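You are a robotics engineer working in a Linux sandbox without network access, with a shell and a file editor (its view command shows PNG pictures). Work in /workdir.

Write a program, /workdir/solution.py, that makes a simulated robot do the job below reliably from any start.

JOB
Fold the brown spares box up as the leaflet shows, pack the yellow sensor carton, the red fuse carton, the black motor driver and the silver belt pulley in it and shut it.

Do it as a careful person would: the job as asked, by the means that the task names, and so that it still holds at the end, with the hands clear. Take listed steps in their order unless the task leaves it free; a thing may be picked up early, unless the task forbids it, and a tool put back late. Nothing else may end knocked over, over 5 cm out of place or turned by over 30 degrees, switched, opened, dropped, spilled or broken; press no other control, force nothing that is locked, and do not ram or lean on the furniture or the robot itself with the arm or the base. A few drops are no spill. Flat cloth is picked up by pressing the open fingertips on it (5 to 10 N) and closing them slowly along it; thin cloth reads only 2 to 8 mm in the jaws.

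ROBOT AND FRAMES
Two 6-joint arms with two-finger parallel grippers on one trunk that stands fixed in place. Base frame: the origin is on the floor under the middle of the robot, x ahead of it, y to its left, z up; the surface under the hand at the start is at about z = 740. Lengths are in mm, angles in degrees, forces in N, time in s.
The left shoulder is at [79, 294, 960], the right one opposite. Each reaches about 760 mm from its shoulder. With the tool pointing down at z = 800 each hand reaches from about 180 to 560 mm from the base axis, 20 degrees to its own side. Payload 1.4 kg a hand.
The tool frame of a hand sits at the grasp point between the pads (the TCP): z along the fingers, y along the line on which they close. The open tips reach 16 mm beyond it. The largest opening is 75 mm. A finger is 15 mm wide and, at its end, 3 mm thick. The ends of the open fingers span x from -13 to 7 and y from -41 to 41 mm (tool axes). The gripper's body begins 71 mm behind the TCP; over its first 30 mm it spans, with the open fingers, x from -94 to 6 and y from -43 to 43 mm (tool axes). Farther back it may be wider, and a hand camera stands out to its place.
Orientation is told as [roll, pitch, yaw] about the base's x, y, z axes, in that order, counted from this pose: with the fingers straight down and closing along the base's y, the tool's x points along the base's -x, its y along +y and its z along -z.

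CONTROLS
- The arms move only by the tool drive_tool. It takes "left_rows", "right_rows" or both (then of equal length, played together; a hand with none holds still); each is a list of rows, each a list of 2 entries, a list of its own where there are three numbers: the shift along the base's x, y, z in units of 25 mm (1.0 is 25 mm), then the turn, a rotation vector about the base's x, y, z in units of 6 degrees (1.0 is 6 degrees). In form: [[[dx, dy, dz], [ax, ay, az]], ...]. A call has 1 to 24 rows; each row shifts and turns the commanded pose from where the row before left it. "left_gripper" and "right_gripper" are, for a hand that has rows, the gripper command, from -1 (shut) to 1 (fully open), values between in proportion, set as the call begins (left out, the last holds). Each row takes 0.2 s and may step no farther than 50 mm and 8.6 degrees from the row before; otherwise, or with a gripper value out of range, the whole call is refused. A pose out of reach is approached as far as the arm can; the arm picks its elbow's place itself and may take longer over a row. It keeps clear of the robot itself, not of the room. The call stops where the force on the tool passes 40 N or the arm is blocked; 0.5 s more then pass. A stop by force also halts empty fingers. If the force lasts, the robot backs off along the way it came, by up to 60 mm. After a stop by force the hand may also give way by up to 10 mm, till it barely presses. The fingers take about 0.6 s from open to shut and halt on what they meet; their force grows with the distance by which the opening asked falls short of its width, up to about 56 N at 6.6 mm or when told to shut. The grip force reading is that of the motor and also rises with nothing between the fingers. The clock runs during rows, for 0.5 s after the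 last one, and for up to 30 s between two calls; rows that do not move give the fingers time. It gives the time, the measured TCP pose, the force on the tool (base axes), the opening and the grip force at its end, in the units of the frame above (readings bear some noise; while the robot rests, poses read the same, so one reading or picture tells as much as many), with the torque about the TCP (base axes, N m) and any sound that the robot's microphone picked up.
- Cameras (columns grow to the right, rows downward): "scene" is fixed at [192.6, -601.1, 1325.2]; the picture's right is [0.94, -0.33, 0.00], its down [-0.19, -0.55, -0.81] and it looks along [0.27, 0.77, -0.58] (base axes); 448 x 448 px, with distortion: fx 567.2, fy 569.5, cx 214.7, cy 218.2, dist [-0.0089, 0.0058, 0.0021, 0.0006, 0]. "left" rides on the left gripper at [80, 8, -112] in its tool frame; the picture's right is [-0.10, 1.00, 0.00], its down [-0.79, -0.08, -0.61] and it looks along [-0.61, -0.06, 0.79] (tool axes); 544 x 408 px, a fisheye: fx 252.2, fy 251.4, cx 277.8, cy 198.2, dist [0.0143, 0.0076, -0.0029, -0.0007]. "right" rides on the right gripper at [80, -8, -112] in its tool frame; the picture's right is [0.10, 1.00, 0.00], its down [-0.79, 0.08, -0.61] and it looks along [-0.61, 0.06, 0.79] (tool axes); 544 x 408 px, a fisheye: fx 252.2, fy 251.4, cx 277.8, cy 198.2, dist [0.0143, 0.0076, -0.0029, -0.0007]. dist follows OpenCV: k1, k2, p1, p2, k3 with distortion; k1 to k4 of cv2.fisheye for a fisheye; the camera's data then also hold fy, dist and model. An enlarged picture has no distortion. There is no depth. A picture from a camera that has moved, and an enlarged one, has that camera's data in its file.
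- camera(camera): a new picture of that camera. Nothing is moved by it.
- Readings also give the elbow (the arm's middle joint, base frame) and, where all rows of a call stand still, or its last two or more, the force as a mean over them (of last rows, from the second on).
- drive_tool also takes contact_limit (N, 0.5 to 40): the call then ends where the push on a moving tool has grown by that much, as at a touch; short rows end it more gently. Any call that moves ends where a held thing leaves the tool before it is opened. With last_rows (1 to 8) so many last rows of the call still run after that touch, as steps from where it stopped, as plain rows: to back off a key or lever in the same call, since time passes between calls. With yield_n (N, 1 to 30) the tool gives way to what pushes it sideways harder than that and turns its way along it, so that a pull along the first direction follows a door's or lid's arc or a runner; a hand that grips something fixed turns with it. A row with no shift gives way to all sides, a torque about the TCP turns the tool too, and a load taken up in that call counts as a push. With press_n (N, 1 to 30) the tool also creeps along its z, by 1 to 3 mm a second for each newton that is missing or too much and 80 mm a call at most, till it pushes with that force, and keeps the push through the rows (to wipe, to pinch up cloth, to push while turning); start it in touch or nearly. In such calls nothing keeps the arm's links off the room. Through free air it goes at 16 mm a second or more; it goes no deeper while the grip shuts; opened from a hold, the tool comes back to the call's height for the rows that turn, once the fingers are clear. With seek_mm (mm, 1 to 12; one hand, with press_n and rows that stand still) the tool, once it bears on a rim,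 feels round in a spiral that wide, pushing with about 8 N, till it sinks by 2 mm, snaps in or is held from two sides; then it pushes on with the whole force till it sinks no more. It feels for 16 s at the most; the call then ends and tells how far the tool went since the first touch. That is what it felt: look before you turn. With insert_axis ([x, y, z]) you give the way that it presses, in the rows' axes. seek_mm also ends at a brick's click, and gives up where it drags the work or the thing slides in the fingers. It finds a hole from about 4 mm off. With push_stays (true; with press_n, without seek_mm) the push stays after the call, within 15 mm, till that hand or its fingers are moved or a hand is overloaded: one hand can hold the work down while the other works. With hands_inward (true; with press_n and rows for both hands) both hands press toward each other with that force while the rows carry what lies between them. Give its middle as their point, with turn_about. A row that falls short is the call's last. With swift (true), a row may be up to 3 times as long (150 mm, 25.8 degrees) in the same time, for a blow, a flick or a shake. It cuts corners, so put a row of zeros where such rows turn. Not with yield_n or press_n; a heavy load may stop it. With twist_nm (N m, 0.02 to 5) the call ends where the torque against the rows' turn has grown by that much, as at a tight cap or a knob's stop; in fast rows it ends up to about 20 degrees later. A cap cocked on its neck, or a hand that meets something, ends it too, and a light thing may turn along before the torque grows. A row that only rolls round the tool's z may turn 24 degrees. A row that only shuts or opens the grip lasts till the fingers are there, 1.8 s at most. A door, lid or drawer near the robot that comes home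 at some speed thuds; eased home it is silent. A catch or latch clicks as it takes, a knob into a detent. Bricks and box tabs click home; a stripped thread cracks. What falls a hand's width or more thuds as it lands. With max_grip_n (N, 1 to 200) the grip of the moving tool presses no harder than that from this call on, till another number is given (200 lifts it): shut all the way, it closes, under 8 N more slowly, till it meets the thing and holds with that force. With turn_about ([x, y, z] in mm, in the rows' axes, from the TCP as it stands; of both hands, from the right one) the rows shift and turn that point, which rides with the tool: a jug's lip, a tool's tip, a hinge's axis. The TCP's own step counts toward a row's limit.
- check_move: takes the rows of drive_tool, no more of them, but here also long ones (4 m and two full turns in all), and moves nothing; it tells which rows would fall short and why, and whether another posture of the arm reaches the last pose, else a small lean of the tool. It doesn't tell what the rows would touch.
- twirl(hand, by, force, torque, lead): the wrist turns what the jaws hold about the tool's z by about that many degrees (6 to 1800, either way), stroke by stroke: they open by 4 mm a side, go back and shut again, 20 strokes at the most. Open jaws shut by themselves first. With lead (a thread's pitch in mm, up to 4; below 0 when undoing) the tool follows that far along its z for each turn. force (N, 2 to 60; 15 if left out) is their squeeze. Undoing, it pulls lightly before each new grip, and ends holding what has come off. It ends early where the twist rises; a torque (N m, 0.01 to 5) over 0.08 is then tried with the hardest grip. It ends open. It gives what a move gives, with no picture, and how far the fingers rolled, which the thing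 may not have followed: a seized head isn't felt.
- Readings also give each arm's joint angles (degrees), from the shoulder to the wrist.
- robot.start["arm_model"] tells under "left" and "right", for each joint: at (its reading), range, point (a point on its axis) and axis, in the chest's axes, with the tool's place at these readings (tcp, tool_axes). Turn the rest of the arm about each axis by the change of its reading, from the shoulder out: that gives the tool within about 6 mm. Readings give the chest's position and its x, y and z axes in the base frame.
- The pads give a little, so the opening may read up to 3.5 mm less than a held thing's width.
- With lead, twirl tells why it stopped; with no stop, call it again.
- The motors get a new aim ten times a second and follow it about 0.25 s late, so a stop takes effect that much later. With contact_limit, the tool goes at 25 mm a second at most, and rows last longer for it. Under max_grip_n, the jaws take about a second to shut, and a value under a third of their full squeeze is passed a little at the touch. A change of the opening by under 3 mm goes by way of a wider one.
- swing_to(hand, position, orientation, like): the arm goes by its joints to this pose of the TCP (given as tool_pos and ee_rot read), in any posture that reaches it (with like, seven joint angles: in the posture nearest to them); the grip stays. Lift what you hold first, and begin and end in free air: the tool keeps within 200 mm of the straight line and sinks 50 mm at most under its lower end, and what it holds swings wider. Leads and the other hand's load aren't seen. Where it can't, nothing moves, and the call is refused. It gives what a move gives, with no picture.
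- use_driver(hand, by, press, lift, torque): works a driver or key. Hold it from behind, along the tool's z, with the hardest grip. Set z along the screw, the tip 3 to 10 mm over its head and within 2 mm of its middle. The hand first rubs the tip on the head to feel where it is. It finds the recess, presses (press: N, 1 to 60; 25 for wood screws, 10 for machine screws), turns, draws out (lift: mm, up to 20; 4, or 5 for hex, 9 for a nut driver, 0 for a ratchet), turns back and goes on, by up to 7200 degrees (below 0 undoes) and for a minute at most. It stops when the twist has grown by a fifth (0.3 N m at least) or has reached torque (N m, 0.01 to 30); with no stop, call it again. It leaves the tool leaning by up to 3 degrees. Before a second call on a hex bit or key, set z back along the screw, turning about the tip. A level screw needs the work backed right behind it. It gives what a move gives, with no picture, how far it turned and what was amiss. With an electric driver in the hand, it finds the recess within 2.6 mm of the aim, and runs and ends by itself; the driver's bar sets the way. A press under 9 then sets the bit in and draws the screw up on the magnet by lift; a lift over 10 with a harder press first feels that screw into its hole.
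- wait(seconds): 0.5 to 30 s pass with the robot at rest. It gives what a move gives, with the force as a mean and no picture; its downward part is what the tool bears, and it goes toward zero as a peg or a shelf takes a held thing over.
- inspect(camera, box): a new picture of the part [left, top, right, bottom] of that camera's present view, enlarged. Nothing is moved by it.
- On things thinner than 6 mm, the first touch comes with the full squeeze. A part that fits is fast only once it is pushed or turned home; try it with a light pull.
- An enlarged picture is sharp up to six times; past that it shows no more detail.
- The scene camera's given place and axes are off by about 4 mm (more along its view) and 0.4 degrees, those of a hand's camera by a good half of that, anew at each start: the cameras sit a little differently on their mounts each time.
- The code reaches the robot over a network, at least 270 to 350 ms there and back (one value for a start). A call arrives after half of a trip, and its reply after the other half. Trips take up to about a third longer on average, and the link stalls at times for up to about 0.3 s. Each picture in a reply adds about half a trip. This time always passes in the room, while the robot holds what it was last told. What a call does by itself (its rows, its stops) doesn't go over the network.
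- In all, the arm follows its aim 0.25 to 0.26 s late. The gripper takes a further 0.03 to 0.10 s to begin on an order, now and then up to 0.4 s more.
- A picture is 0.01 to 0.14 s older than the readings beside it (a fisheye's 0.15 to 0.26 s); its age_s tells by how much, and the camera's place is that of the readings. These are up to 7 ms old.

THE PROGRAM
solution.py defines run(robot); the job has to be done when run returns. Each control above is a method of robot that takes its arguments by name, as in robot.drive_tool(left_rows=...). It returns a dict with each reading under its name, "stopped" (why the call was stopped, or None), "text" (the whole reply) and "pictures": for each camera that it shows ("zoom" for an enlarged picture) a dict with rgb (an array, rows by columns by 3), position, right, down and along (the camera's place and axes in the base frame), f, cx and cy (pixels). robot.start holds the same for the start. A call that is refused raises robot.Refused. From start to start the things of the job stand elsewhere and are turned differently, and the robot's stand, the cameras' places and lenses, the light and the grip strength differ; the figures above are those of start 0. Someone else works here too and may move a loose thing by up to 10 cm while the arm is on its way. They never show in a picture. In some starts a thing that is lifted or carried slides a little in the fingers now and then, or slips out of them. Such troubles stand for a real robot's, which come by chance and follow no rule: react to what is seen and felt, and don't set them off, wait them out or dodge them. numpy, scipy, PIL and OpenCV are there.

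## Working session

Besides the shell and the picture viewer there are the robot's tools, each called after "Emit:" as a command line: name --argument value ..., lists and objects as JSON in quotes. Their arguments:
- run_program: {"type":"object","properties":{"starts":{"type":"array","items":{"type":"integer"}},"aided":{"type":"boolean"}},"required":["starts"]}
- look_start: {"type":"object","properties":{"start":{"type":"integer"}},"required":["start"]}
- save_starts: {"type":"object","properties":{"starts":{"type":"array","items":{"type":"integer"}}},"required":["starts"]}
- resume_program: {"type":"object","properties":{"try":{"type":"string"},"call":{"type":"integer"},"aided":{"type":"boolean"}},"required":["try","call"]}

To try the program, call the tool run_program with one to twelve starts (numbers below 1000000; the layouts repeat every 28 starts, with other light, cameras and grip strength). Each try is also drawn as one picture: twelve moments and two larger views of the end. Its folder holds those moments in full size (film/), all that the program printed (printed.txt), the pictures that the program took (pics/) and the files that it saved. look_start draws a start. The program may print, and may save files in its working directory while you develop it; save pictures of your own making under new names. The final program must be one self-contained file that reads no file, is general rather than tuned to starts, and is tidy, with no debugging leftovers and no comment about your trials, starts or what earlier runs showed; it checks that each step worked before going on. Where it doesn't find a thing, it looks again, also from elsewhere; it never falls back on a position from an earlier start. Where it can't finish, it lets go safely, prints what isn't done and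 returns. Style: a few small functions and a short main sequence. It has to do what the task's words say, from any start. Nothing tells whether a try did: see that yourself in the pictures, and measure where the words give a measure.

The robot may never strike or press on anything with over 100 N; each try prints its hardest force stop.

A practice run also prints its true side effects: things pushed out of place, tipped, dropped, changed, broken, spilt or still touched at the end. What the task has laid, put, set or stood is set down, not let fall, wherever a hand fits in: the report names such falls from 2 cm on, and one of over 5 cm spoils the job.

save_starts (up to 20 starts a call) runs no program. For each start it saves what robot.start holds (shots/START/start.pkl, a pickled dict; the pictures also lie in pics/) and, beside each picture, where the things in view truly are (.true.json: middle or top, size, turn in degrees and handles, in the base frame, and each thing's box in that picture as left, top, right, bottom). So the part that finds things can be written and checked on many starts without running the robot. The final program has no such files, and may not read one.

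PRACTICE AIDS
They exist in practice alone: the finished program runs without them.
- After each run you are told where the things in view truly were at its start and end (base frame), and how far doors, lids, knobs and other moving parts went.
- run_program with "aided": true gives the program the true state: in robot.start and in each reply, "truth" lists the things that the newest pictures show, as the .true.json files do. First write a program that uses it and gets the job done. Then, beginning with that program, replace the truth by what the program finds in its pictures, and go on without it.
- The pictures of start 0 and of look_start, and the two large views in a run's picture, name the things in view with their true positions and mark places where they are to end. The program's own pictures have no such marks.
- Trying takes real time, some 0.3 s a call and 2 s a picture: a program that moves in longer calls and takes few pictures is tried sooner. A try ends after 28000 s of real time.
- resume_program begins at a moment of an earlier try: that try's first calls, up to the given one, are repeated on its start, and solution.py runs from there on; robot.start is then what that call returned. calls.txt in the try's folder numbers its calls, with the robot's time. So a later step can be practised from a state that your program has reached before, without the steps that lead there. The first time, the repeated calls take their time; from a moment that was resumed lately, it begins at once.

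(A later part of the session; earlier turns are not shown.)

```bash
cd /workdir && cat src/c_arm.py src/d_cell.py
```

```text
# ---------------------------------------------------------------------------- the arms

JOINTS = [0, 1, 3, 4, 5, 6]
SERVO = np.array([80, 80, 80, 10, 10, 10]) * RAD      # N m per degree of lag
FRICTION = np.array([0.3, 1.05, 0.7, 0.7, 0.6, 0.55])  # lag of a slowly moving joint
FLEX = np.array([0.05, 0.05, 0.05, 0.7, 1.05, 0])     # degrees per N m that the readings miss
LEAST_ELBOW = 33                                       # a straighter arm is not where it reads
MOST_STRETCH = 125, 20.5                               # of the command beyond the tool; more reads as blocked

# What makes a reading differ from the truth: joint offsets, the shoulder's pose, sag, link lengths,
# a remainder that changes from pose to pose, and the camera's mount.
FAULT_SPREAD = np.array([1, 1.5, 1.5, 3, 2, 3, 6, 6, 6, 1.2, 1.2, 0.3, 0.1, 0.1, 0.2, 0.2, 2, 2, 2,
                         1, 1, 0.8, 0.2, 0.2, 0.2, 0.3, 0.3, 0.3, 0.2, 0.2, 0.2])
FAULT_MEAN = np.r_[np.zeros(14), 0.7, 1.05, np.zeros(15)]
REMAINDER, OF_TOOL = np.arange(19, 25), 25

Way = namedtuple("Way", "point axes tip force pace", defaults=((0, 0, 15.5), (0, 0, 0), 30))
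Way.__doc__ = "The tool's point tip goes to point (box frame) by pace mm a row, and pushes with force."


class Arm:
    """An arm's kinematics, and the commands that make its soft joints give a true pose and force."""

    margin = 0.3   # kept from the ends of the joints' ranges

    def __init__(self, hand, start):
        model, chest = start["arm_model"][hand], np.array([0, 0, 960.0])
        self.hand = hand
        self.zero, self.limits = np.array(model["at"])[JOINTS], np.array(model["range"])[JOINTS]
        self.limits[2, 0] = LEAST_ELBOW
        self.pivots, self.axes = np.array(model["point"])[JOINTS] + chest, unit(np.array(model["axis"])[JOINTS])
        self.tool = np.array(model["tcp"]) + chest, turn(turn_of(np.array(model["tool_axes"]).T))
        self.mounts, self.cast, self.trim = [], None, np.zeros(6)
        self.command = self.goal = self.joints = self.lag = self.spring = None
        self.adrift = False   # after a stop the command is only roughly known, till the arm next rests in free air

    def forward(self, joints):
        """Tool place and axes, their rates per joint and the joints' pivots."""
        spin, shift, axes, pivots = np.eye(3), np.zeros(3), [], []
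        for axis, pivot, angle in zip(self.axes, self.pivots, joints - self.zero):
            axes.append(spin @ axis)
            pivots.append(spin @ pivot + shift)
            spin = spin @ turn(axis * angle)
            shift = pivots[-1] - spin @ pivot
        place, axes, pivots = spin @ self.tool[0] + shift, np.array(axes), np.array(pivots)
        return place, spin @ self.tool[1], np.r_[np.cross(axes, place - pivots).T * RAD, axes.T], pivots

    def inverse(self, place, axes, joints=None):
        """Joint angles for a pose as the arm reads it, or None."""
        if joints is None:
            reach = place - self.pivots[0]
            joints = np.array([np.arctan2(reach[1], reach[0]) / RAD * self.axes[0, 2], 40, 90, 50, 90, 0])
        for _ in range(40):
            now, now_axes, rates, _ = self.forward(joints)
            miss = np.r_[place - now, turn_of(axes @ now_axes.T)]
            if np.abs(miss).max() < 0.05:
                return joints
            step = np.linalg.solve(rates.T @ rates + 0.01 * np.eye(6), rates.T @ miss)
            joints = joints + step * min(1, 25 / np.abs(step).max())
        return None

    def slack(self, joints):
        """Distance of the joint that is nearest to an end of its range."""
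        return -99 if joints is None else np.minimum(joints - self.limits[:, 0], self.limits[:, 1] - joints).min()

    def fault_effects(self, joints):
        """Shift and turn of the tool per unit of each fault."""
        place, axes, rates, pivots = self.forward(joints)
        masses = [pivots[2], pivots[3], place - axes @ [44, 0, 100]]
        loads = [sum(np.cross(m - pivots[k], -0.0118 * UP) @ rates[3:, k] for m in masses[min(k - 1, 2):])
                 for k in range(1, 5)]
        links = np.c_[unit(pivots[2] - pivots[1]), unit(pivots[3] - pivots[2]), rates[3:, 1]]
        none, same = np.zeros((3, 3)), np.eye(3)
        return np.hstack([rates, np.block([[same, skew(pivots[0] - place) * RAD], [none, same]]),
                          rates[:, 1:5] * loads, np.r_[links, none], np.eye(6),
                          np.block([[axes, skew(axes @ MOUNTS[self.hand][0]) @ axes * RAD], [none, axes]])])

    def true_pose(self, joints, faults):
        place, axes = self.forward(joints)[:2]
        error = self.fault_effects(joints)[:, :OF_TOOL] @ faults[:OF_TOOL]
        return place + error[:3], turn(error[3:]) @ axes

    def bent(self, joints):
        """Joint readings less the bending that a push brings about."""
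        return joints - (self.joints + self.spring - joints) * SERVO * FLEX * self.spring.any()

    def true_inverse(self, place, axes, faults, joints):
        """Joint readings, near to these, at which the tool truly has a pose; or None."""
        for _ in range(2):
            if joints is not None:
                error = self.fault_effects(joints)[:, :OF_TOOL] @ faults[:OF_TOOL]
                joints = self.inverse(place - error[:3], turn(-error[3:]) @ axes, joints)
        return joints

    def settings(self, place, axes, tip, force, faults):
        """Command that takes the tool on to a true pose, pushing with force at tip."""
        joints = self.true_inverse(place, axes, faults, self.joints)
        if joints is None:
            raise Trouble(f"the {self.hand} hand cannot reach {place.round()}")
        rates = self.forward(joints)[2]
        torques = rates.T @ np.r_[force / RAD, np.cross(axes @ tip, force)] / 1000
        most = FRICTION * (1 - 0.3 * np.clip((np.abs(joints - self.joints) - 0.5) / 2, 0, 1))
        self.lag, self.joints = np.clip(self.lag + (joints - self.joints) * FRICTION * 4, -most, most), joints
        spring = torques * (1 / SERVO + FLEX)
        stretch = np.linalg.norm((rates @ spring).reshape(2, 3), axis=1) / MOST_STRETCH
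        self.spring = spring / max(1, *stretch)
        wanted = joints + self.spring + self.lag + self.trim
        if self.slack(wanted) < self.margin:
            raise Trouble(f"the {self.hand} hand cannot reach {place.round()}")
        return self.forward(wanted)[:2]

    def commands(self, ways, origin, frame, faults):
        """Poses to command, one a row, so that the tool follows ways given in a frame."""
        poses = []
        for way in ways:
            place, axes, force = self.goal
            tip = np.array(way.tip, float)
            start, end, push = place + axes @ tip, origin + frame @ way.point, frame @ way.force
            spin = turn_of(frame @ way.axes @ axes.T)
            count = 1 + int(max(np.linalg.norm(end - start) / way.pace, np.linalg.norm(spin) / 7,
                                np.linalg.norm((push - force) / [2, 2, 5])))
            for part in np.arange(1, count + 1) / count:
                tilted = turn(spin * part) @ axes
                self.goal = start + (end - start) * part - tilted @ tip, tilted, force + (push - force) * part
                poses.append(self.settings(*self.goal[:2], tip, self.goal[2], faults))
        return poses


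def between(start, end, part):
    return start[0] + (end[0] - start[0]) * part, turn(turn_of(end[1] @ start[1].T) * part) @ start[1]


def within_rows(start, poses):
    """The poses, with more between those that lie farther apart than a row may step."""
    path = []
    for a, b in zip([start] + poses, poses):
        count = int(max(np.linalg.norm(b[0] - a[0]) / 49, np.linalg.norm(turn_of(b[1] @ a[1].T)) / 8.5)) + 1
        path += [between(a, b, part) for part in np.arange(1, count + 1) / count]
    return path


def rows_of(path):
    """Rows of drive_tool that lead from the first pose of a path through the others."""
    return [[((b[0] - a[0]) / 25).tolist(), (turn_of(b[1] @ a[1].T) / 6).tolist()] for a, b in zip(path, path[1:])]


# ---------------------------------------------------------------------------- robot and box together

FAULTS = {"left": np.arange(31), "right": np.arange(31, 62)}
POSE = np.arange(62, 65)
ANGLES = np.arange(65, 65 + len(NAMES))
BASE_FRAME = np.array([0, 0, TABLE]), np.eye(3)

Fit = namedtuple("Fit", "state doubt agreeing strain")


def box_frame(state):
    x, y, yaw = state[POSE]
    return np.array([x, y, TABLE]), turn(UP * yaw)


def placed(state, points, owners):
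    """Base-frame places of points of the flat blank, and the panels' turns and shifts."""
    origin, frame = box_frame(state)
    turns, shifts = folded(state[ANGLES])
    turns, shifts = frame @ turns, shifts @ frame.T + origin
    return np.einsum("nij,nj->ni", turns[owners], points) + shifts[owners], turns, shifts


def box_shape(view, state):
    return view.shape(placed(state, CONTOUR[0], CONTOUR[2])[0], CONTOUR[2])


def overlap(view, state):
    """Card-coloured less mat-coloured pixels within the box's outline."""
    return float((box_shape(view, state) * view.tone).sum())


def rim_contrast(view, state, name):
    """How well the picture shows the free rim of a panel, and of what it carries, where the state has it."""
    panel = PANELS[name]
    use = CARRIED_BY[RIM[2], NAMES.index(name)] & (RIM[0] @ panel.outward > panel.hinge + 5)
    points, turns, _ = placed(state, RIM[0][use], RIM[2][use])
    turns = turns[RIM[2][use]]
    normals = np.einsum("nij,nj->ni", turns, RIM[1][use])
    facing = np.abs((unit(view.place - points) * turns[:, :, 2]).sum(1))
    contrast = view.contrast(*view.across(points, normals, np.cross(turns[:, :, 2], normals))[:2])
    return (contrast * np.clip(facing / 0.25, 0.5, 1)).mean()


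def climb(score, start, steps):
    """Pattern search for the highest score."""
    best, top = start, score(start)
    for size in (1, 0.5, 0.25, 0.125):
        for _ in range(12):
            trials = [best + sign * size * step for step in steps for sign in (1, -1)]
            scores = [score(trial) for trial in trials]
            if max(scores) <= top:
                break
            best, top = trials[int(np.argmax(scores))], max(scores)
    return best, top


def rim_gaps(view, state, reach):
    """Misses of the box's visible rim, and their rates per camera shift and turn and per box state."""
    points, turns, shifts = placed(state, RIM[0], RIM[2])
    normals, faces = np.einsum("nij,nj->ni", turns[RIM[2]], RIM[1]), turns[RIM[2], :, 2]
    sight = view.place - points
    points = points - faces * (np.sign((sight * normals).sum(1) * (sight * faces).sum(1)) * CARD / 2)[:, None]
    pixels, outward, slopes = view.across(points, normals, np.cross(faces, normals))
    beyond = sample(box_shape(view, state), (pixels + 5 * outward)[:, None] / 2, cv2.INTER_NEAREST)[:, 0]
    gaps, found = view.card_edges(pixels, outward, reach)
    use = found & (beyond == 0)
    points, slopes = points[use], slopes[use]
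    hinges = np.einsum("kij,kj->ki", turns, HINGES) + shifts
    swings = np.cross(np.einsum("kij,kj->ki", turns, HINGE_AXES), points[:, None] - hinges)
    by_angle = np.einsum("nki,ni->nk", swings, slopes) * CARRIED_BY[RIM[2][use]] * RAD
    by_yaw = np.cross(points - box_frame(state)[0], slopes)[:, 2] * RAD
    return gaps[use], -np.c_[slopes, np.cross(points - view.place, slopes) * RAD], np.c_[slopes[:, :2], by_yaw, by_angle]


class Cell:
    """The robot, with one running estimate of its arms' faults, the box's pose and its crease angles."""

    def __init__(self, robot):
        self.robot, self.reply, self.clicks, self.carrier = robot, robot.start, 0, None
        self.arms = {hand: Arm(hand, robot.start) for hand in HANDS}
        self.state = np.r_[FAULT_MEAN, FAULT_MEAN, 350, 50, 0, np.zeros(len(NAMES))]
        self.doubt = np.diag(np.r_[FAULT_SPREAD, FAULT_SPREAD, 200, 200, 90, np.full(len(NAMES), 0.01)] ** 2)
        for hand in HANDS:
            self.resume(hand)

    def joints(self, hand):
        return np.array(self.reply[hand + "_joint angles"])[JOINTS]

    def reading(self, hand):
        """The tool's place and axes as the robot reads them."""
        roll, pitch, yaw = self.reply[hand + "_ee_rot"]
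        return np.array(self.reply[hand + "_tool_pos"], float), turn(UP * yaw) @ turn(V * pitch) @ turn(U * roll) @ DOWNWARD

    def gap(self, hand):
        return self.reply[hand + "_finger_gap"]

    def tip(self, hand, tip=(0, 0, 15.5), frame=None):
        """Where a point of the tool is, in the box frame unless another is given."""
        arm = self.arms[hand]
        place, axes = arm.true_pose(arm.bent(self.joints(hand)), self.state[FAULTS[hand]])
        origin, frame = frame or box_frame(self.state)
        return (place + axes @ tip - origin) @ frame

    def resume(self, hand, command=None):
        """Goes on from where the arm is."""
        arm = self.arms[hand]
        arm.joints, arm.lag, arm.spring = self.joints(hand), np.zeros(6), np.zeros(6)
        arm.command, arm.adrift = command or self.reading(hand), False
        arm.goal = *arm.true_pose(arm.joints, self.state[FAULTS[hand]]), np.zeros(3)

    def move(self, ways, gaps=None, hold=1, frame=None, **options):
        """Takes the hands along their ways together, then rests for some rows; gaps are finger openings."""
        frame, gaps = frame or box_frame(self.state), gaps or {}
        arms = {hand: copy(self.arms[hand]) for hand in HANDS if hand in ways or hand in gaps}
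        paths = {hand: arm.commands(ways.get(hand, []), *frame, self.state[FAULTS[hand]]) for hand, arm in arms.items()}
        self.arms.update(arms)
        while any(paths.values()) or hold:
            paths, hold = self.drive(paths, gaps, hold, options), 0
        for hand, arm in arms.items():
            if arm.adrift and not arm.spring.any() and self.tip(hand)[2] > WALL + 8:
                self.resume(hand, arm.forward(self.joints(hand) + arm.lag + arm.trim)[:2])

    def drive(self, paths, gaps, hold, options):
        """Commands as much of the paths as one call takes, and returns what is left of them."""
        starts = {hand: self.arms[hand].command for hand in paths}
        paths = {hand: [starts[hand]] + within_rows(starts[hand], path) for hand, path in paths.items()}
        count = max(map(len, paths.values())) + hold
        paths = {hand: (path + path[-1:] * count)[:count] for hand, path in paths.items()}
        self.reply = self.robot.drive_tool(**{hand + "_rows": rows_of(path[:25]) for hand, path in paths.items()},
                                           **{hand + "_gripper": gap / 37.5 - 1 for hand, gap in gaps.items()}, **options)
        stopped, done = self.reply["stopped"], min(24, count - 1)
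        self.clicks += self.reply["text"].count("click")
        if not stopped:
            for hand, path in paths.items():
                self.arms[hand].command = path[done]
            if "short" in self.reply["text"]:
                raise Trouble("a move fell short")
            return {hand: path[done + 1:] for hand, path in paths.items()}
        row = re.search(r"row (\d+)", stopped)
        row = int(row[1]) if row else done
        rest = {hand: paths[hand][max(row, 2):] or paths[hand][-1:] if hand in paths else [self.arms[hand].command] for hand in HANDS}
        for hand in HANDS:
            self.arms[hand].command, self.arms[hand].adrift = self.reading(hand), True
            if "blocked" in stopped and hand in stopped:
                rest[hand][-1] = between(self.reading(hand), rest[hand][-1], 0.85)
        if "held thing left" not in stopped and not ("blocked" in stopped and row >= done - hold):
            raise Trouble(stopped)
        return rest

    def pause(self, seconds):
        self.reply = self.robot.wait(seconds=seconds)

    def feasible(self, hand, choices):
        """The key of the first of some lists of ways that the hand can follow with room to spare."""
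        for key, ways in choices.items():
            arm = copy(self.arms[hand])
            arm.margin = 6
            try:
                arm.commands(ways, *box_frame(self.state), self.state[FAULTS[hand]])
                return key
            except Trouble:
                continue
        raise Trouble(f"the {hand} hand cannot reach its work")

    def reaches(self, hand, way):
        """Whether the hand can take up a way's pose, given over the table, with room to spare."""
        arm, place = self.arms[hand], BASE_FRAME[0] + way.point - way.axes @ way.tip
        return arm.slack(arm.true_inverse(place, way.axes, self.state[FAULTS[hand]], arm.inverse(place, way.axes))) > 5

    def miss(self, hand, way, frame=None):
        return way.point - self.tip(hand, way.tip, frame)

    def swing(self, hand, point, axes):
        """Takes a hand by its joints to a point over the table; its command is then known for sure."""
        place, tilt = BASE_FRAME[0] + point, axes @ DOWNWARD
        euler = np.array([np.arctan2(tilt[2, 1], tilt[2, 2]), -np.arcsin(tilt[2, 0]), np.arctan2(tilt[1, 0], tilt[0, 0])])
        self.reply = self.robot.swing_to(hand=hand, position=place.tolist(), orientation=(euler / RAD).tolist())
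        self.resume(hand, (place, axes))

    def angle(self, name):
        return self.state[ANGLES[NAMES.index(name)]]

    def expect(self, name, angle, spread=6.0):
        """Notes that a crease has been worked and should now stand near this angle."""
        index = ANGLES[NAMES.index(name)]
        self.forget([index], [angle], [spread])

    def forget(self, indices, values, spreads):
        self.state[indices] = values
        self.doubt[indices, :] = self.doubt[:, indices] = 0
        self.doubt[indices, indices] = np.square(spreads)

    def aim_camera(self, hand, view, state):
        """Sets the view's camera pose; returns its shift and turn per unit of each fault."""
        arm, joints = self.arms[hand], self.joints(hand)
        mount = np.median(arm.mounts, axis=0) if arm.mounts else np.zeros(6)
        place, axes = arm.forward(joints)[:2]
        effects = arm.fault_effects(joints)
        error = effects @ state[FAULTS[hand]]
        axes = turn(error[3:]) @ axes
        stalk = axes @ (MOUNTS[hand][0] + mount[:3])
        view.place, view.axes = place + error[:3] + stalk, axes @ turn(mount[3:]) @ MOUNTS[hand][1]
        return np.r_[effects[:3] - skew(stalk) @ effects[3:] * RAD, effects[3:]]

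    def view(self, hand):
        arm = self.arms[hand]
        view = View(self.robot.camera(camera=hand)["pictures"][hand], arm.cast)
        arm.cast = view.cast
        if not arm.goal[2].any():
            arm.trim += 0.25 * np.clip(arm.joints - self.joints(hand), -1, 1)
        if len(arm.mounts) < 5 and self.gap(hand) > 74.5:
            arm.mounts.append(camera_mount(hand, view))
        self.forget(FAULTS[hand][REMAINDER], 0, FAULT_SPREAD[REMAINDER])
        self.aim_camera(hand, view, self.state)
        return view

    def fit(self, hand, view, guess, leeway):
        """The estimate that fits the box's rim in a view, if the box may have moved by leeway."""
        doubt, state = self.doubt.copy(), guess.copy()
        doubt[POSE, POSE] += np.square([leeway, leeway, leeway / 3])
        stiffness = np.linalg.inv(doubt)
        for reach in (24, 16, 10, 6, 4, 3, 3):
            by_fault = self.aim_camera(hand, view, state)
            gaps, by_camera, by_box = rim_gaps(view, state, reach)
            slopes = np.zeros((len(gaps), len(state)))
            slopes[:, FAULTS[hand]], slopes[:, POSE[0]:] = by_camera @ by_fault, by_box
            step, total = robust_step(slopes, gaps, max(0.5, reach / 5), stiffness, self.state - state, looseness=6)
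            state += step
        change = state - self.state
        return Fit(state, np.linalg.inv(total), int((np.abs(gaps - slopes @ step) < 1).sum()), change @ stiffness @ change)

    def update(self, hand, view, guess, leeway):
        """Takes a view into the estimate and notes in it how many rim points agree."""
        fit = self.fit(hand, view, self.state, leeway)
        if fit.strain > 15 or np.abs(guess - fit.state)[POSE].max() > 8:
            others = self.fit(hand, view, guess, leeway), self.fit(hand, view, guess, 80)
            fit = max(zip((fit, *others), (0, 0, 12)), key=lambda f: f[0].agreeing / 3 - f[0].strain - f[1])[0]
        view.agreeing = fit.agreeing if fit.agreeing >= 30 and fit.strain < 60 else 0
        if view.agreeing:
            self.state, self.doubt = fit.state, fit.doubt
        self.aim_camera(hand, view, self.state)
        return view

    def choose(self, view, shapes):
        """Takes on the one of some sets of crease angles that fits a view best."""
        def score(shape):
            state = self.state.copy()
            state[ANGLES[[NAMES.index(name) for name in shape]]] = list(shape.values())
            return rim_contrast(view, state, next(iter(shape))) + overlap(view, state) / 1000

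        for name, angle in max(shapes, key=score).items():
            self.expect(name, angle, 4)

    def look(self, hand, creases=(), leeway=1.0, shapes=()):
        """Finds the box anew in a hand's picture, with no trust in the named creases, or in one of some shapes."""
        view, axes = self.view(hand), np.eye(len(self.state))
        for name in creases:
            self.choose(view, [{name: angle} for angle in range(-60 if name.endswith(" ear") else 0, 121, 3)])
        if shapes:
            self.choose(view, shapes)
        guess, _ = climb(lambda s: overlap(view, s) - 4 * np.linalg.norm((s - self.state)[POSE] * [1, 1, 3]),
                         self.state, axes[POSE] * [[24], [24], [8]])
        return self.update(hand, view, guess, leeway)

    def find_blank(self, hand):
        """Searches a hand's picture for the flat blank, wherever it lies."""
        view, axes = self.view(hand), np.eye(len(self.state))
        seeds = []
        for yaw in range(-180, 180, 30):
            for y in (-150, 50, 250):
                seed = self.state.copy()
                seed[POSE] = 340, y, yaw
                seeds.append(climb(lambda s: overlap(view, s), seed, axes[POSE] * [[60], [60], [20]]))
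        guess = max(seeds, key=lambda seed: seed[1])[0]
        self.forget(POSE, guess[POSE], [40, 40, 15])
        return self.update(hand, view, guess, 0)
```

```bash
cd /workdir && cat src/f_parts.py
```

```text
# ---------------------------------------------------------------------------- the parts and the table

def block(length, width):
    return np.array([(u * length / 2, v * width / 2, z) for u in (1, -1) for v in (1, -1) for z in (0, 20)])


def disc(diameter):
    return np.array([turn(UP * angle) @ [diameter / 2, 0, 20] for angle in range(0, 360, 20)])


# size: length and width; shape: of what shows in the colour; colour: test of red and blue hue and of brightness
Part = namedtuple("Part", "size shape slot colour")
PARTS = {
    "yellow sensor carton": Part((75, 32), block(75, 32), (23, 27), lambda r, b, light: (b < -0.7) & (r > -0.05) & (r + b < -0.45)),
    "red fuse carton": Part((50, 36), block(50, 36), (35, -25), lambda r, b, light: (r > 0.25) & (r + b > 0.25)),
    "black motor driver": Part((62, 42), block(62, 37), (-33, -25), lambda r, b, light: (
        (r < 0.25) & (r - b < 0.25) & (light < np.where(r > -0.14, 0.8, 0.4)) | (r < -0.3) & (r + b < -0.66))),
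    "silver belt pulley": Part((39, 39), disc(39), (-45, 27), lambda r, b, light: (np.hypot(r, b) < 0.14) & (light > 0.85)),
}
STEP = 4
GRID = np.stack(np.meshgrid(np.arange(60, 780, STEP), np.arange(-520, 640, STEP), [TABLE], indexing="ij"), -1)[:, :, 0]


def is_round(name):
    return len(set(PARTS[name].size)) == 1


def round_brush(radius):
    return cv2.getStructuringElement(cv2.MORPH_ELLIPSE, (2 * radius + 1,) * 2)


def laid(points, pose):
    """Base-frame places of a thing's points when it lies on the table at pose (x, y, yaw)."""
    return np.asarray(points) @ turn(UP * pose[2]).T + [pose[0], pose[1], TABLE]


def cells(points):
    """Column and row of points in the grid over the table."""
    return ((points - GRID[0, 0])[..., 1::-1] / STEP).astype("f4")


def covered(points):
    """The grid's cells within the convex hull of points."""
    return cv2.fillConvexPoly(np.zeros(GRID.shape[:2], "u1"), cv2.convexHull(cells(points).round().astype("i4")), 1)


def distances(mask):
    """From each cell of the grid to the nearest that is set."""
    return cv2.distanceTransform((mask == 0).astype("u1"), cv2.DIST_L2, 5) * STEP


def read(chart, points):
    return sample(chart, cells(points)[None])[0]


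def likeness(view, shape, pose, patch):
    """Shared part of a convex patch of the picture and a shape's outline."""
    outline = cv2.convexHull(view.pixels(laid(shape, pose)).astype("f4"))
    shared = cv2.intersectConvexConvex(outline, patch)[0]
    return shared / (cv2.contourArea(outline) + cv2.contourArea(patch) - shared)


def sightings(view, name):
    """Likeness and pose of each patch of a part's colour that is about its size and lies on mat or card."""
    part, green = PARTS[name], view.rgb[..., 1]
    mask = part.colour(view.hue[..., 0], view.hue[..., 1], green / np.median(green[view.mat | view.card])).astype("u1")
    mask = cv2.morphologyEx(mask, cv2.MORPH_OPEN, round_brush(2)) if is_round(name) else cv2.medianBlur(mask, 3)
    places = GRID[::2, ::2].reshape(-1, 3)
    pixels, found = view.pixels(places + part.shape.mean(0)), []
    for contour in cv2.findContours(mask, cv2.RETR_LIST, cv2.CHAIN_APPROX_NONE)[0]:
        hull, area = cv2.convexHull(contour), -cv2.contourArea(contour, oriented=True)
        if not 60 < area < 18000:
            continue
        middle = contour.mean((0, 1))
        patch = (hull + 0.5 * unit(hull - middle)).astype("f4")
        ring = contour + 7 * unit(contour - middle)
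        place = places[np.linalg.norm(pixels - middle, axis=1).argmin()]
        seeds = [np.array([*place[:2], yaw]) for yaw in range(0, 180, 20)]
        seed = max(seeds, key=lambda pose: likeness(view, part.shape, pose, patch))
        if sample((view.mat | view.card).astype("f4"), ring).mean() > 0.5 and likeness(view, part.shape, seed, patch) > 0.4:
            pose, fit = climb(lambda pose: likeness(view, part.shape, pose, patch), seed, np.diag([4, 4, 8]))
            found.append((fit * np.sqrt(area / cv2.contourArea(hull)), pose))
    return found


LOOKOUTS = [(hand, Way((x, y * OWN_SIDE[hand], z), stance(180 + off * OWN_SIDE[hand], pitch)))
            for x, y, z, off, pitch in ((450, 200, 140, 0, 25), (490, 110, 140, -15, 35), (430, 330, 130, 0, 25),
                                        (340, 120, 170, 0, 5), (300, 300, 150, -60, 0)) for hand in HANDS]


def aside(hand):
    return Way((300, 280 * OWN_SIDE[hand], 130), stance(180, 10))


def look_from(cell, hand, way):
    cell.move({hand: [way], OTHER[hand]: [aside(OTHER[hand])]}, {hand: 75}, hold=2, frame=BASE_FRAME)
    return cell.look(hand, leeway=3)


class Table:
    """Where the parts lie, and how much room there is on the mat."""

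    def __init__(self, cell, views):
        self.parts = {}
        self.watch(views)
        for name in PARTS:
            self.find(cell, name)
        mat = np.any([sample(view.mat.astype("u1"), view.pixels(GRID), cv2.INTER_NEAREST) for view in views], axis=0)
        mat = cv2.morphologyEx(mat.astype("u1"), cv2.MORPH_OPEN, round_brush(1))
        blank = covered(laid(CONTOUR[0], cell.state[POSE]))
        regions = cv2.connectedComponents(mat | cv2.dilate(blank, round_brush(4)) | cv2.dilate(self.taken(), round_brush(7)))[1]
        free = regions == regions[blank > 0].max()
        table = covered(GRID[free & (mat > 0)])
        self.to_fixtures = distances(cv2.erode(table, round_brush(4)) & ~free)
        self.room = distances(1 - (table & free))

    def watch(self, views):
        """Notes where the views show parts."""
        for name in PARTS:
            found = [(fit - np.linalg.norm(view.place[:2] - pose[:2]) / 2000, pose)
                     for view in views for fit, pose in sightings(view, name)]
            fit, pose = max(found, key=lambda sighting: sighting[0], default=(0, None))
            if fit > 0.62:
                self.parts[name] = pose

    def find(self, cell, name):
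        """A part's pose; if it is not known, the hands look for it from one place after another."""
        for hand, way in LOOKOUTS:
            if name not in self.parts:
                self.watch([look_from(cell, hand, way)])
        if name not in self.parts:
            raise Trouble(f"the {name} is not to be seen")
        return self.parts[name]

    def footprint(self, name):
        return laid(block(*PARTS[name].size), self.parts[name])

    def taken(self, but=None):
        """The grid's cells on which parts lie."""
        return sum((covered(self.footprint(name)) for name in self.parts if name != but), np.zeros(GRID.shape[:2], "u1"))


# ---------------------------------------------------------------------------- moving the parts

GRIP = np.array([-2, 0, 8.0])   # of the tool, where it holds a part
CARRYING_HEIGHT = WALL + 34


class Grasp(namedtuple("Grasp", "hand azimuth pitch roll")):
    """How a hand stands to a part: the camera toward azimuth, along the part's length."""

    def over(self, pose, height, force=0, pace=30):
        return Way((*pose[:2], height), stance(*self[1:]), GRIP, -force * UP, pace)

    def descent(self, pose):
        return [self.over(pose, 32, pace=14), self.over(pose, 14, pace=6), self.over(pose, 8, 3, 3)]

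    def reaches(self, cell, pose):
        return all(cell.reaches(self.hand, self.over(pose, height)) for height in (CARRYING_HEIGHT, 8))

    def for_laying(self, cell, pose):
        """The like hold that lays the part along a pose, with the camera off the robot's body; None if out of reach."""
        pitches = np.arange(min(28, (pose[0] - 288) / 2), -5, -4)
        grasps = [Grasp(self.hand, 180 + pose[2], pitch, 0) for pitch in sorted(pitches, key=lambda p: abs(p - self.pitch))]
        return next((grasp for grasp in grasps if grasp.reaches(cell, pose)), None)


def grasp_for(cell, name, pose, hands):
    """The handiest grasp across a part's width that one of the hands can reach, with some to spare if it can; or None."""
    if is_round(name):
        azimuths = [(azimuth, 0) for azimuth in range(100, 261, 20)]
    else:
        azimuths = [((pose[2] + half + skew) % 360, abs(skew)) for half in (0, 180) for skew in (0, 10, -10)]
    choices = [(skew + 1.5 * abs(roll) + abs(pitch - 16) / 2 + abs(azimuth - 180) / 15 - pose[1] * OWN_SIDE[hand] / 40,
                Grasp(hand, azimuth, pitch, roll)) for hand in hands for azimuth, skew in azimuths
               for pitch in (-10, 3, 16, 26, 35, 44) for roll in (0, 8, -8, 15, -15)]
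    return next((grasp for spare in (18, 0) for _, grasp in sorted(choices) if grasp.reaches(cell, pose + spare * U)), None)


def holds_part(cell, hand):
    return 14 < cell.gap(hand) < 66


def go_over(cell, table, name, hands):
    """Takes a hand over a part, and follows it till it is seen to lie under the hand; returns the grasp for it."""
    hand = seen_from = None
    for _ in range(7):
        pose = table.find(cell, name)
        grasp = grasp_for(cell, name, pose, hands)
        if grasp is None:
            raise Trouble(f"the {name} lies out of reach")
        if grasp.hand == hand and np.abs(np.r_[pose[:2], grasp.azimuth] - seen_from).max() < 25:
            return grasp
        ready = Way((400, 170 * OWN_SIDE[grasp.hand], 110), stance(180, 15))
        ways = {grasp.hand: [ready, grasp.over(pose, CARRYING_HEIGHT)], OTHER[grasp.hand]: [aside(OTHER[grasp.hand])]}
        cell.move(ways, {grasp.hand: 75}, hold=2, frame=BASE_FRAME)
        del table.parts[name]
        table.watch([cell.look(grasp.hand, leeway=3)])
        hand, seen_from = grasp.hand if name in table.parts else None, np.r_[pose[:2], grasp.azimuth]
    raise Trouble(f"the {name} is not found under the hand")


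def pick_up(cell, table, name, hands=HANDS):
    """Takes a last look at a part from close by, grips it and lifts it a little; returns the grasp."""
    for _ in range(4):
        grasp = go_over(cell, table, name, hands)
        hand, first = grasp.hand, table.parts[name]
        opening = min(PARTS[name].size[1] + (15 if is_inside(cell, table, name, 95) else 28), 75)
        close_by = grasp.over(first, 44, pace=12)
        cell.move({hand: [grasp.over(first, CARRYING_HEIGHT), close_by]}, {hand: opening}, hold=2, frame=BASE_FRAME)
        table.watch([cell.look(hand, leeway=3)])
        pose = table.parts[name] + cell.miss(hand, close_by, BASE_FRAME) * [0.75, 0.75, 0]
        if np.linalg.norm((pose - first)[:2]) < 30:
            cell.move({hand: [grasp.over(pose, 40, pace=6), *grasp.descent(pose)]}, frame=BASE_FRAME)
        if cell.tip(hand, GRIP)[2] < 20:
            cell.move({hand: [grasp.over(pose, 8, 1)]}, {hand: 0}, hold=6, frame=BASE_FRAME, max_grip_n=28)
            cell.move({hand: [grasp.over(pose, 32, pace=8)]}, frame=BASE_FRAME)
            if holds_part(cell, hand):
                cell.carrier = hand
                return grasp
        cell.move({hand: [grasp.over(first, 44), grasp.over(first, CARRYING_HEIGHT)]}, {hand: opening}, frame=BASE_FRAME, max_grip_n=200)
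    raise Trouble(f"the {name} does not come up")


def carry(cell, grasp, pose, height):
    """Takes the held part over a pose; returns the grasp there, or None if the part has slipped out."""
    hand, laying = grasp.hand, grasp.for_laying(cell, pose)
    if laying is None:
        raise Trouble(f"the {hand} hand cannot lay its part down")
    here = cell.arms[hand].goal[0] + cell.arms[hand].goal[1] @ GRIP
    cell.move({hand: [grasp.over(here, height, pace=20), laying.over(pose, height)]}, hold=2, frame=BASE_FRAME)
    return laying if holds_part(cell, hand) else None


def set_down(cell, laying, pose):
    """Lowers the held part until it stands at a pose and lets go; returns False, still holding it, if it meets something."""
    hand = laying.hand
    cell.move({hand: [laying.over(pose, cell.tip(hand, GRIP)[2]), *laying.descent(pose), laying.over(pose, 7, 5)]}, hold=2, frame=BASE_FRAME)
    down = cell.tip(hand, GRIP)[2] < 26
    if down:
        cell.move({hand: [laying.over(pose, 8, 1)]}, {hand: cell.gap(hand) + 10}, hold=3, frame=BASE_FRAME, max_grip_n=200)
        cell.carrier = None
    cell.move({hand: [laying.over(pose, 35, pace=8), laying.over(pose, CARRYING_HEIGHT, pace=15)]}, hold=0, frame=BASE_FRAME)
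    return down


def slot_pose(cell, name, spread):
    """Where a part goes in the box, if it is to lie farther from the others by spread."""
    slot = PARTS[name].slot + np.sign(PARTS[name].slot) * spread
    return np.r_[laid([*slot, 0], cell.state[POSE])[:2], cell.state[POSE][2]]


def is_inside(cell, table, name, bounds):
    """Whether a part is known to lie within bounds about the box's middle."""
    origin, frame = box_frame(cell.state)
    return name in table.parts and (np.abs((laid(PARTS[name].shape, table.parts[name]) - origin) @ frame)[:, :2] < bounds).all()


def look_in(cell, table, hand):
    cell.move({hand: [Way((5, 0, 100), stance(180, 18))]}, {hand: 75}, hold=2, max_grip_n=200)
    table.watch([cell.look(hand, leeway=3)])


def pack(cell, table, name):
    """Lays a part in the box, and lays it anew if it is in the way of the wings or the flap."""
    for bounds in [(69, 60)] * 3 + [(88, 80)] * 3:
        if is_inside(cell, table, name, bounds):
            return
        grasp = pick_up(cell, table, name)
        hand = grasp.hand
        del table.parts[name]
        for spread in 0, 5, 10:
            grasp = carry(cell, grasp, slot_pose(cell, name, spread), CARRYING_HEIGHT)
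            if grasp is None:
                break
            cell.look(hand, leeway=4)
            if set_down(cell, grasp, slot_pose(cell, name, spread)):
                table.parts[name] = slot_pose(cell, name, spread)
                break
        else:
            raise Trouble(f"the {name} does not go into the box")
        cell.carrier = None
        look_in(cell, table, hand)
    raise Trouble(f"the {name} does not stay in the box")


def check_packing(cell, table):
    cell.move({"right": [aside("right")]}, frame=BASE_FRAME)
    look_in(cell, table, "left")
    for name in PARTS:
        pack(cell, table, name)


def parking_spot(cell, table, name, grasp, zone):
    """The nearest pose off the zone where a part can be laid from a grasp, or None."""
    radius = np.hypot(*PARTS[name].size) / 2
    free = np.minimum(table.room, distances(zone | table.taken(but=name)) - 12) > radius + 16
    spots = GRID[::4, ::4][free[::4, ::4]] * [1, 1, 0]
    reach = np.linalg.norm((spots - cell.arms[grasp.hand].pivots[0])[:, :2], axis=1)
    spots = spots[(reach < 540) & (spots[:, 0] > 290)]
    spots = spots[np.argsort(np.linalg.norm((spots - table.parts[name])[:, :2], axis=1) + 0.5 * spots[:, 0])]
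    return next((spot for spot in spots if grasp.for_laying(cell, spot)), None)


def park(cell, table, name, zone):
    """Lays a part down off the zone; returns False if no hand can."""
    grasps = [grasp_for(cell, name, table.parts[name], hands) for hands in (HANDS, ["left"], ["right"])]
    for grasp in filter(None, grasps):
        spot = parking_spot(cell, table, name, grasp, zone)
        if spot is not None:
            grasp = pick_up(cell, table, name, [grasp.hand])
            del table.parts[name]
            height = CARRYING_HEIGHT if cell.angle("far side") > 20 else 56
            laying = carry(cell, grasp, spot, height)
            if laying and set_down(cell, laying, spot):
                table.parts[name] = spot
            elif laying:
                raise Trouble(f"the {name} meets something")
            cell.carrier = None
            cell.move({}, {grasp.hand: 75}, hold=3, max_grip_n=200)
            table.watch([cell.look(grasp.hand, leeway=3)])
            table.find(cell, name)
            return True
    return False
```

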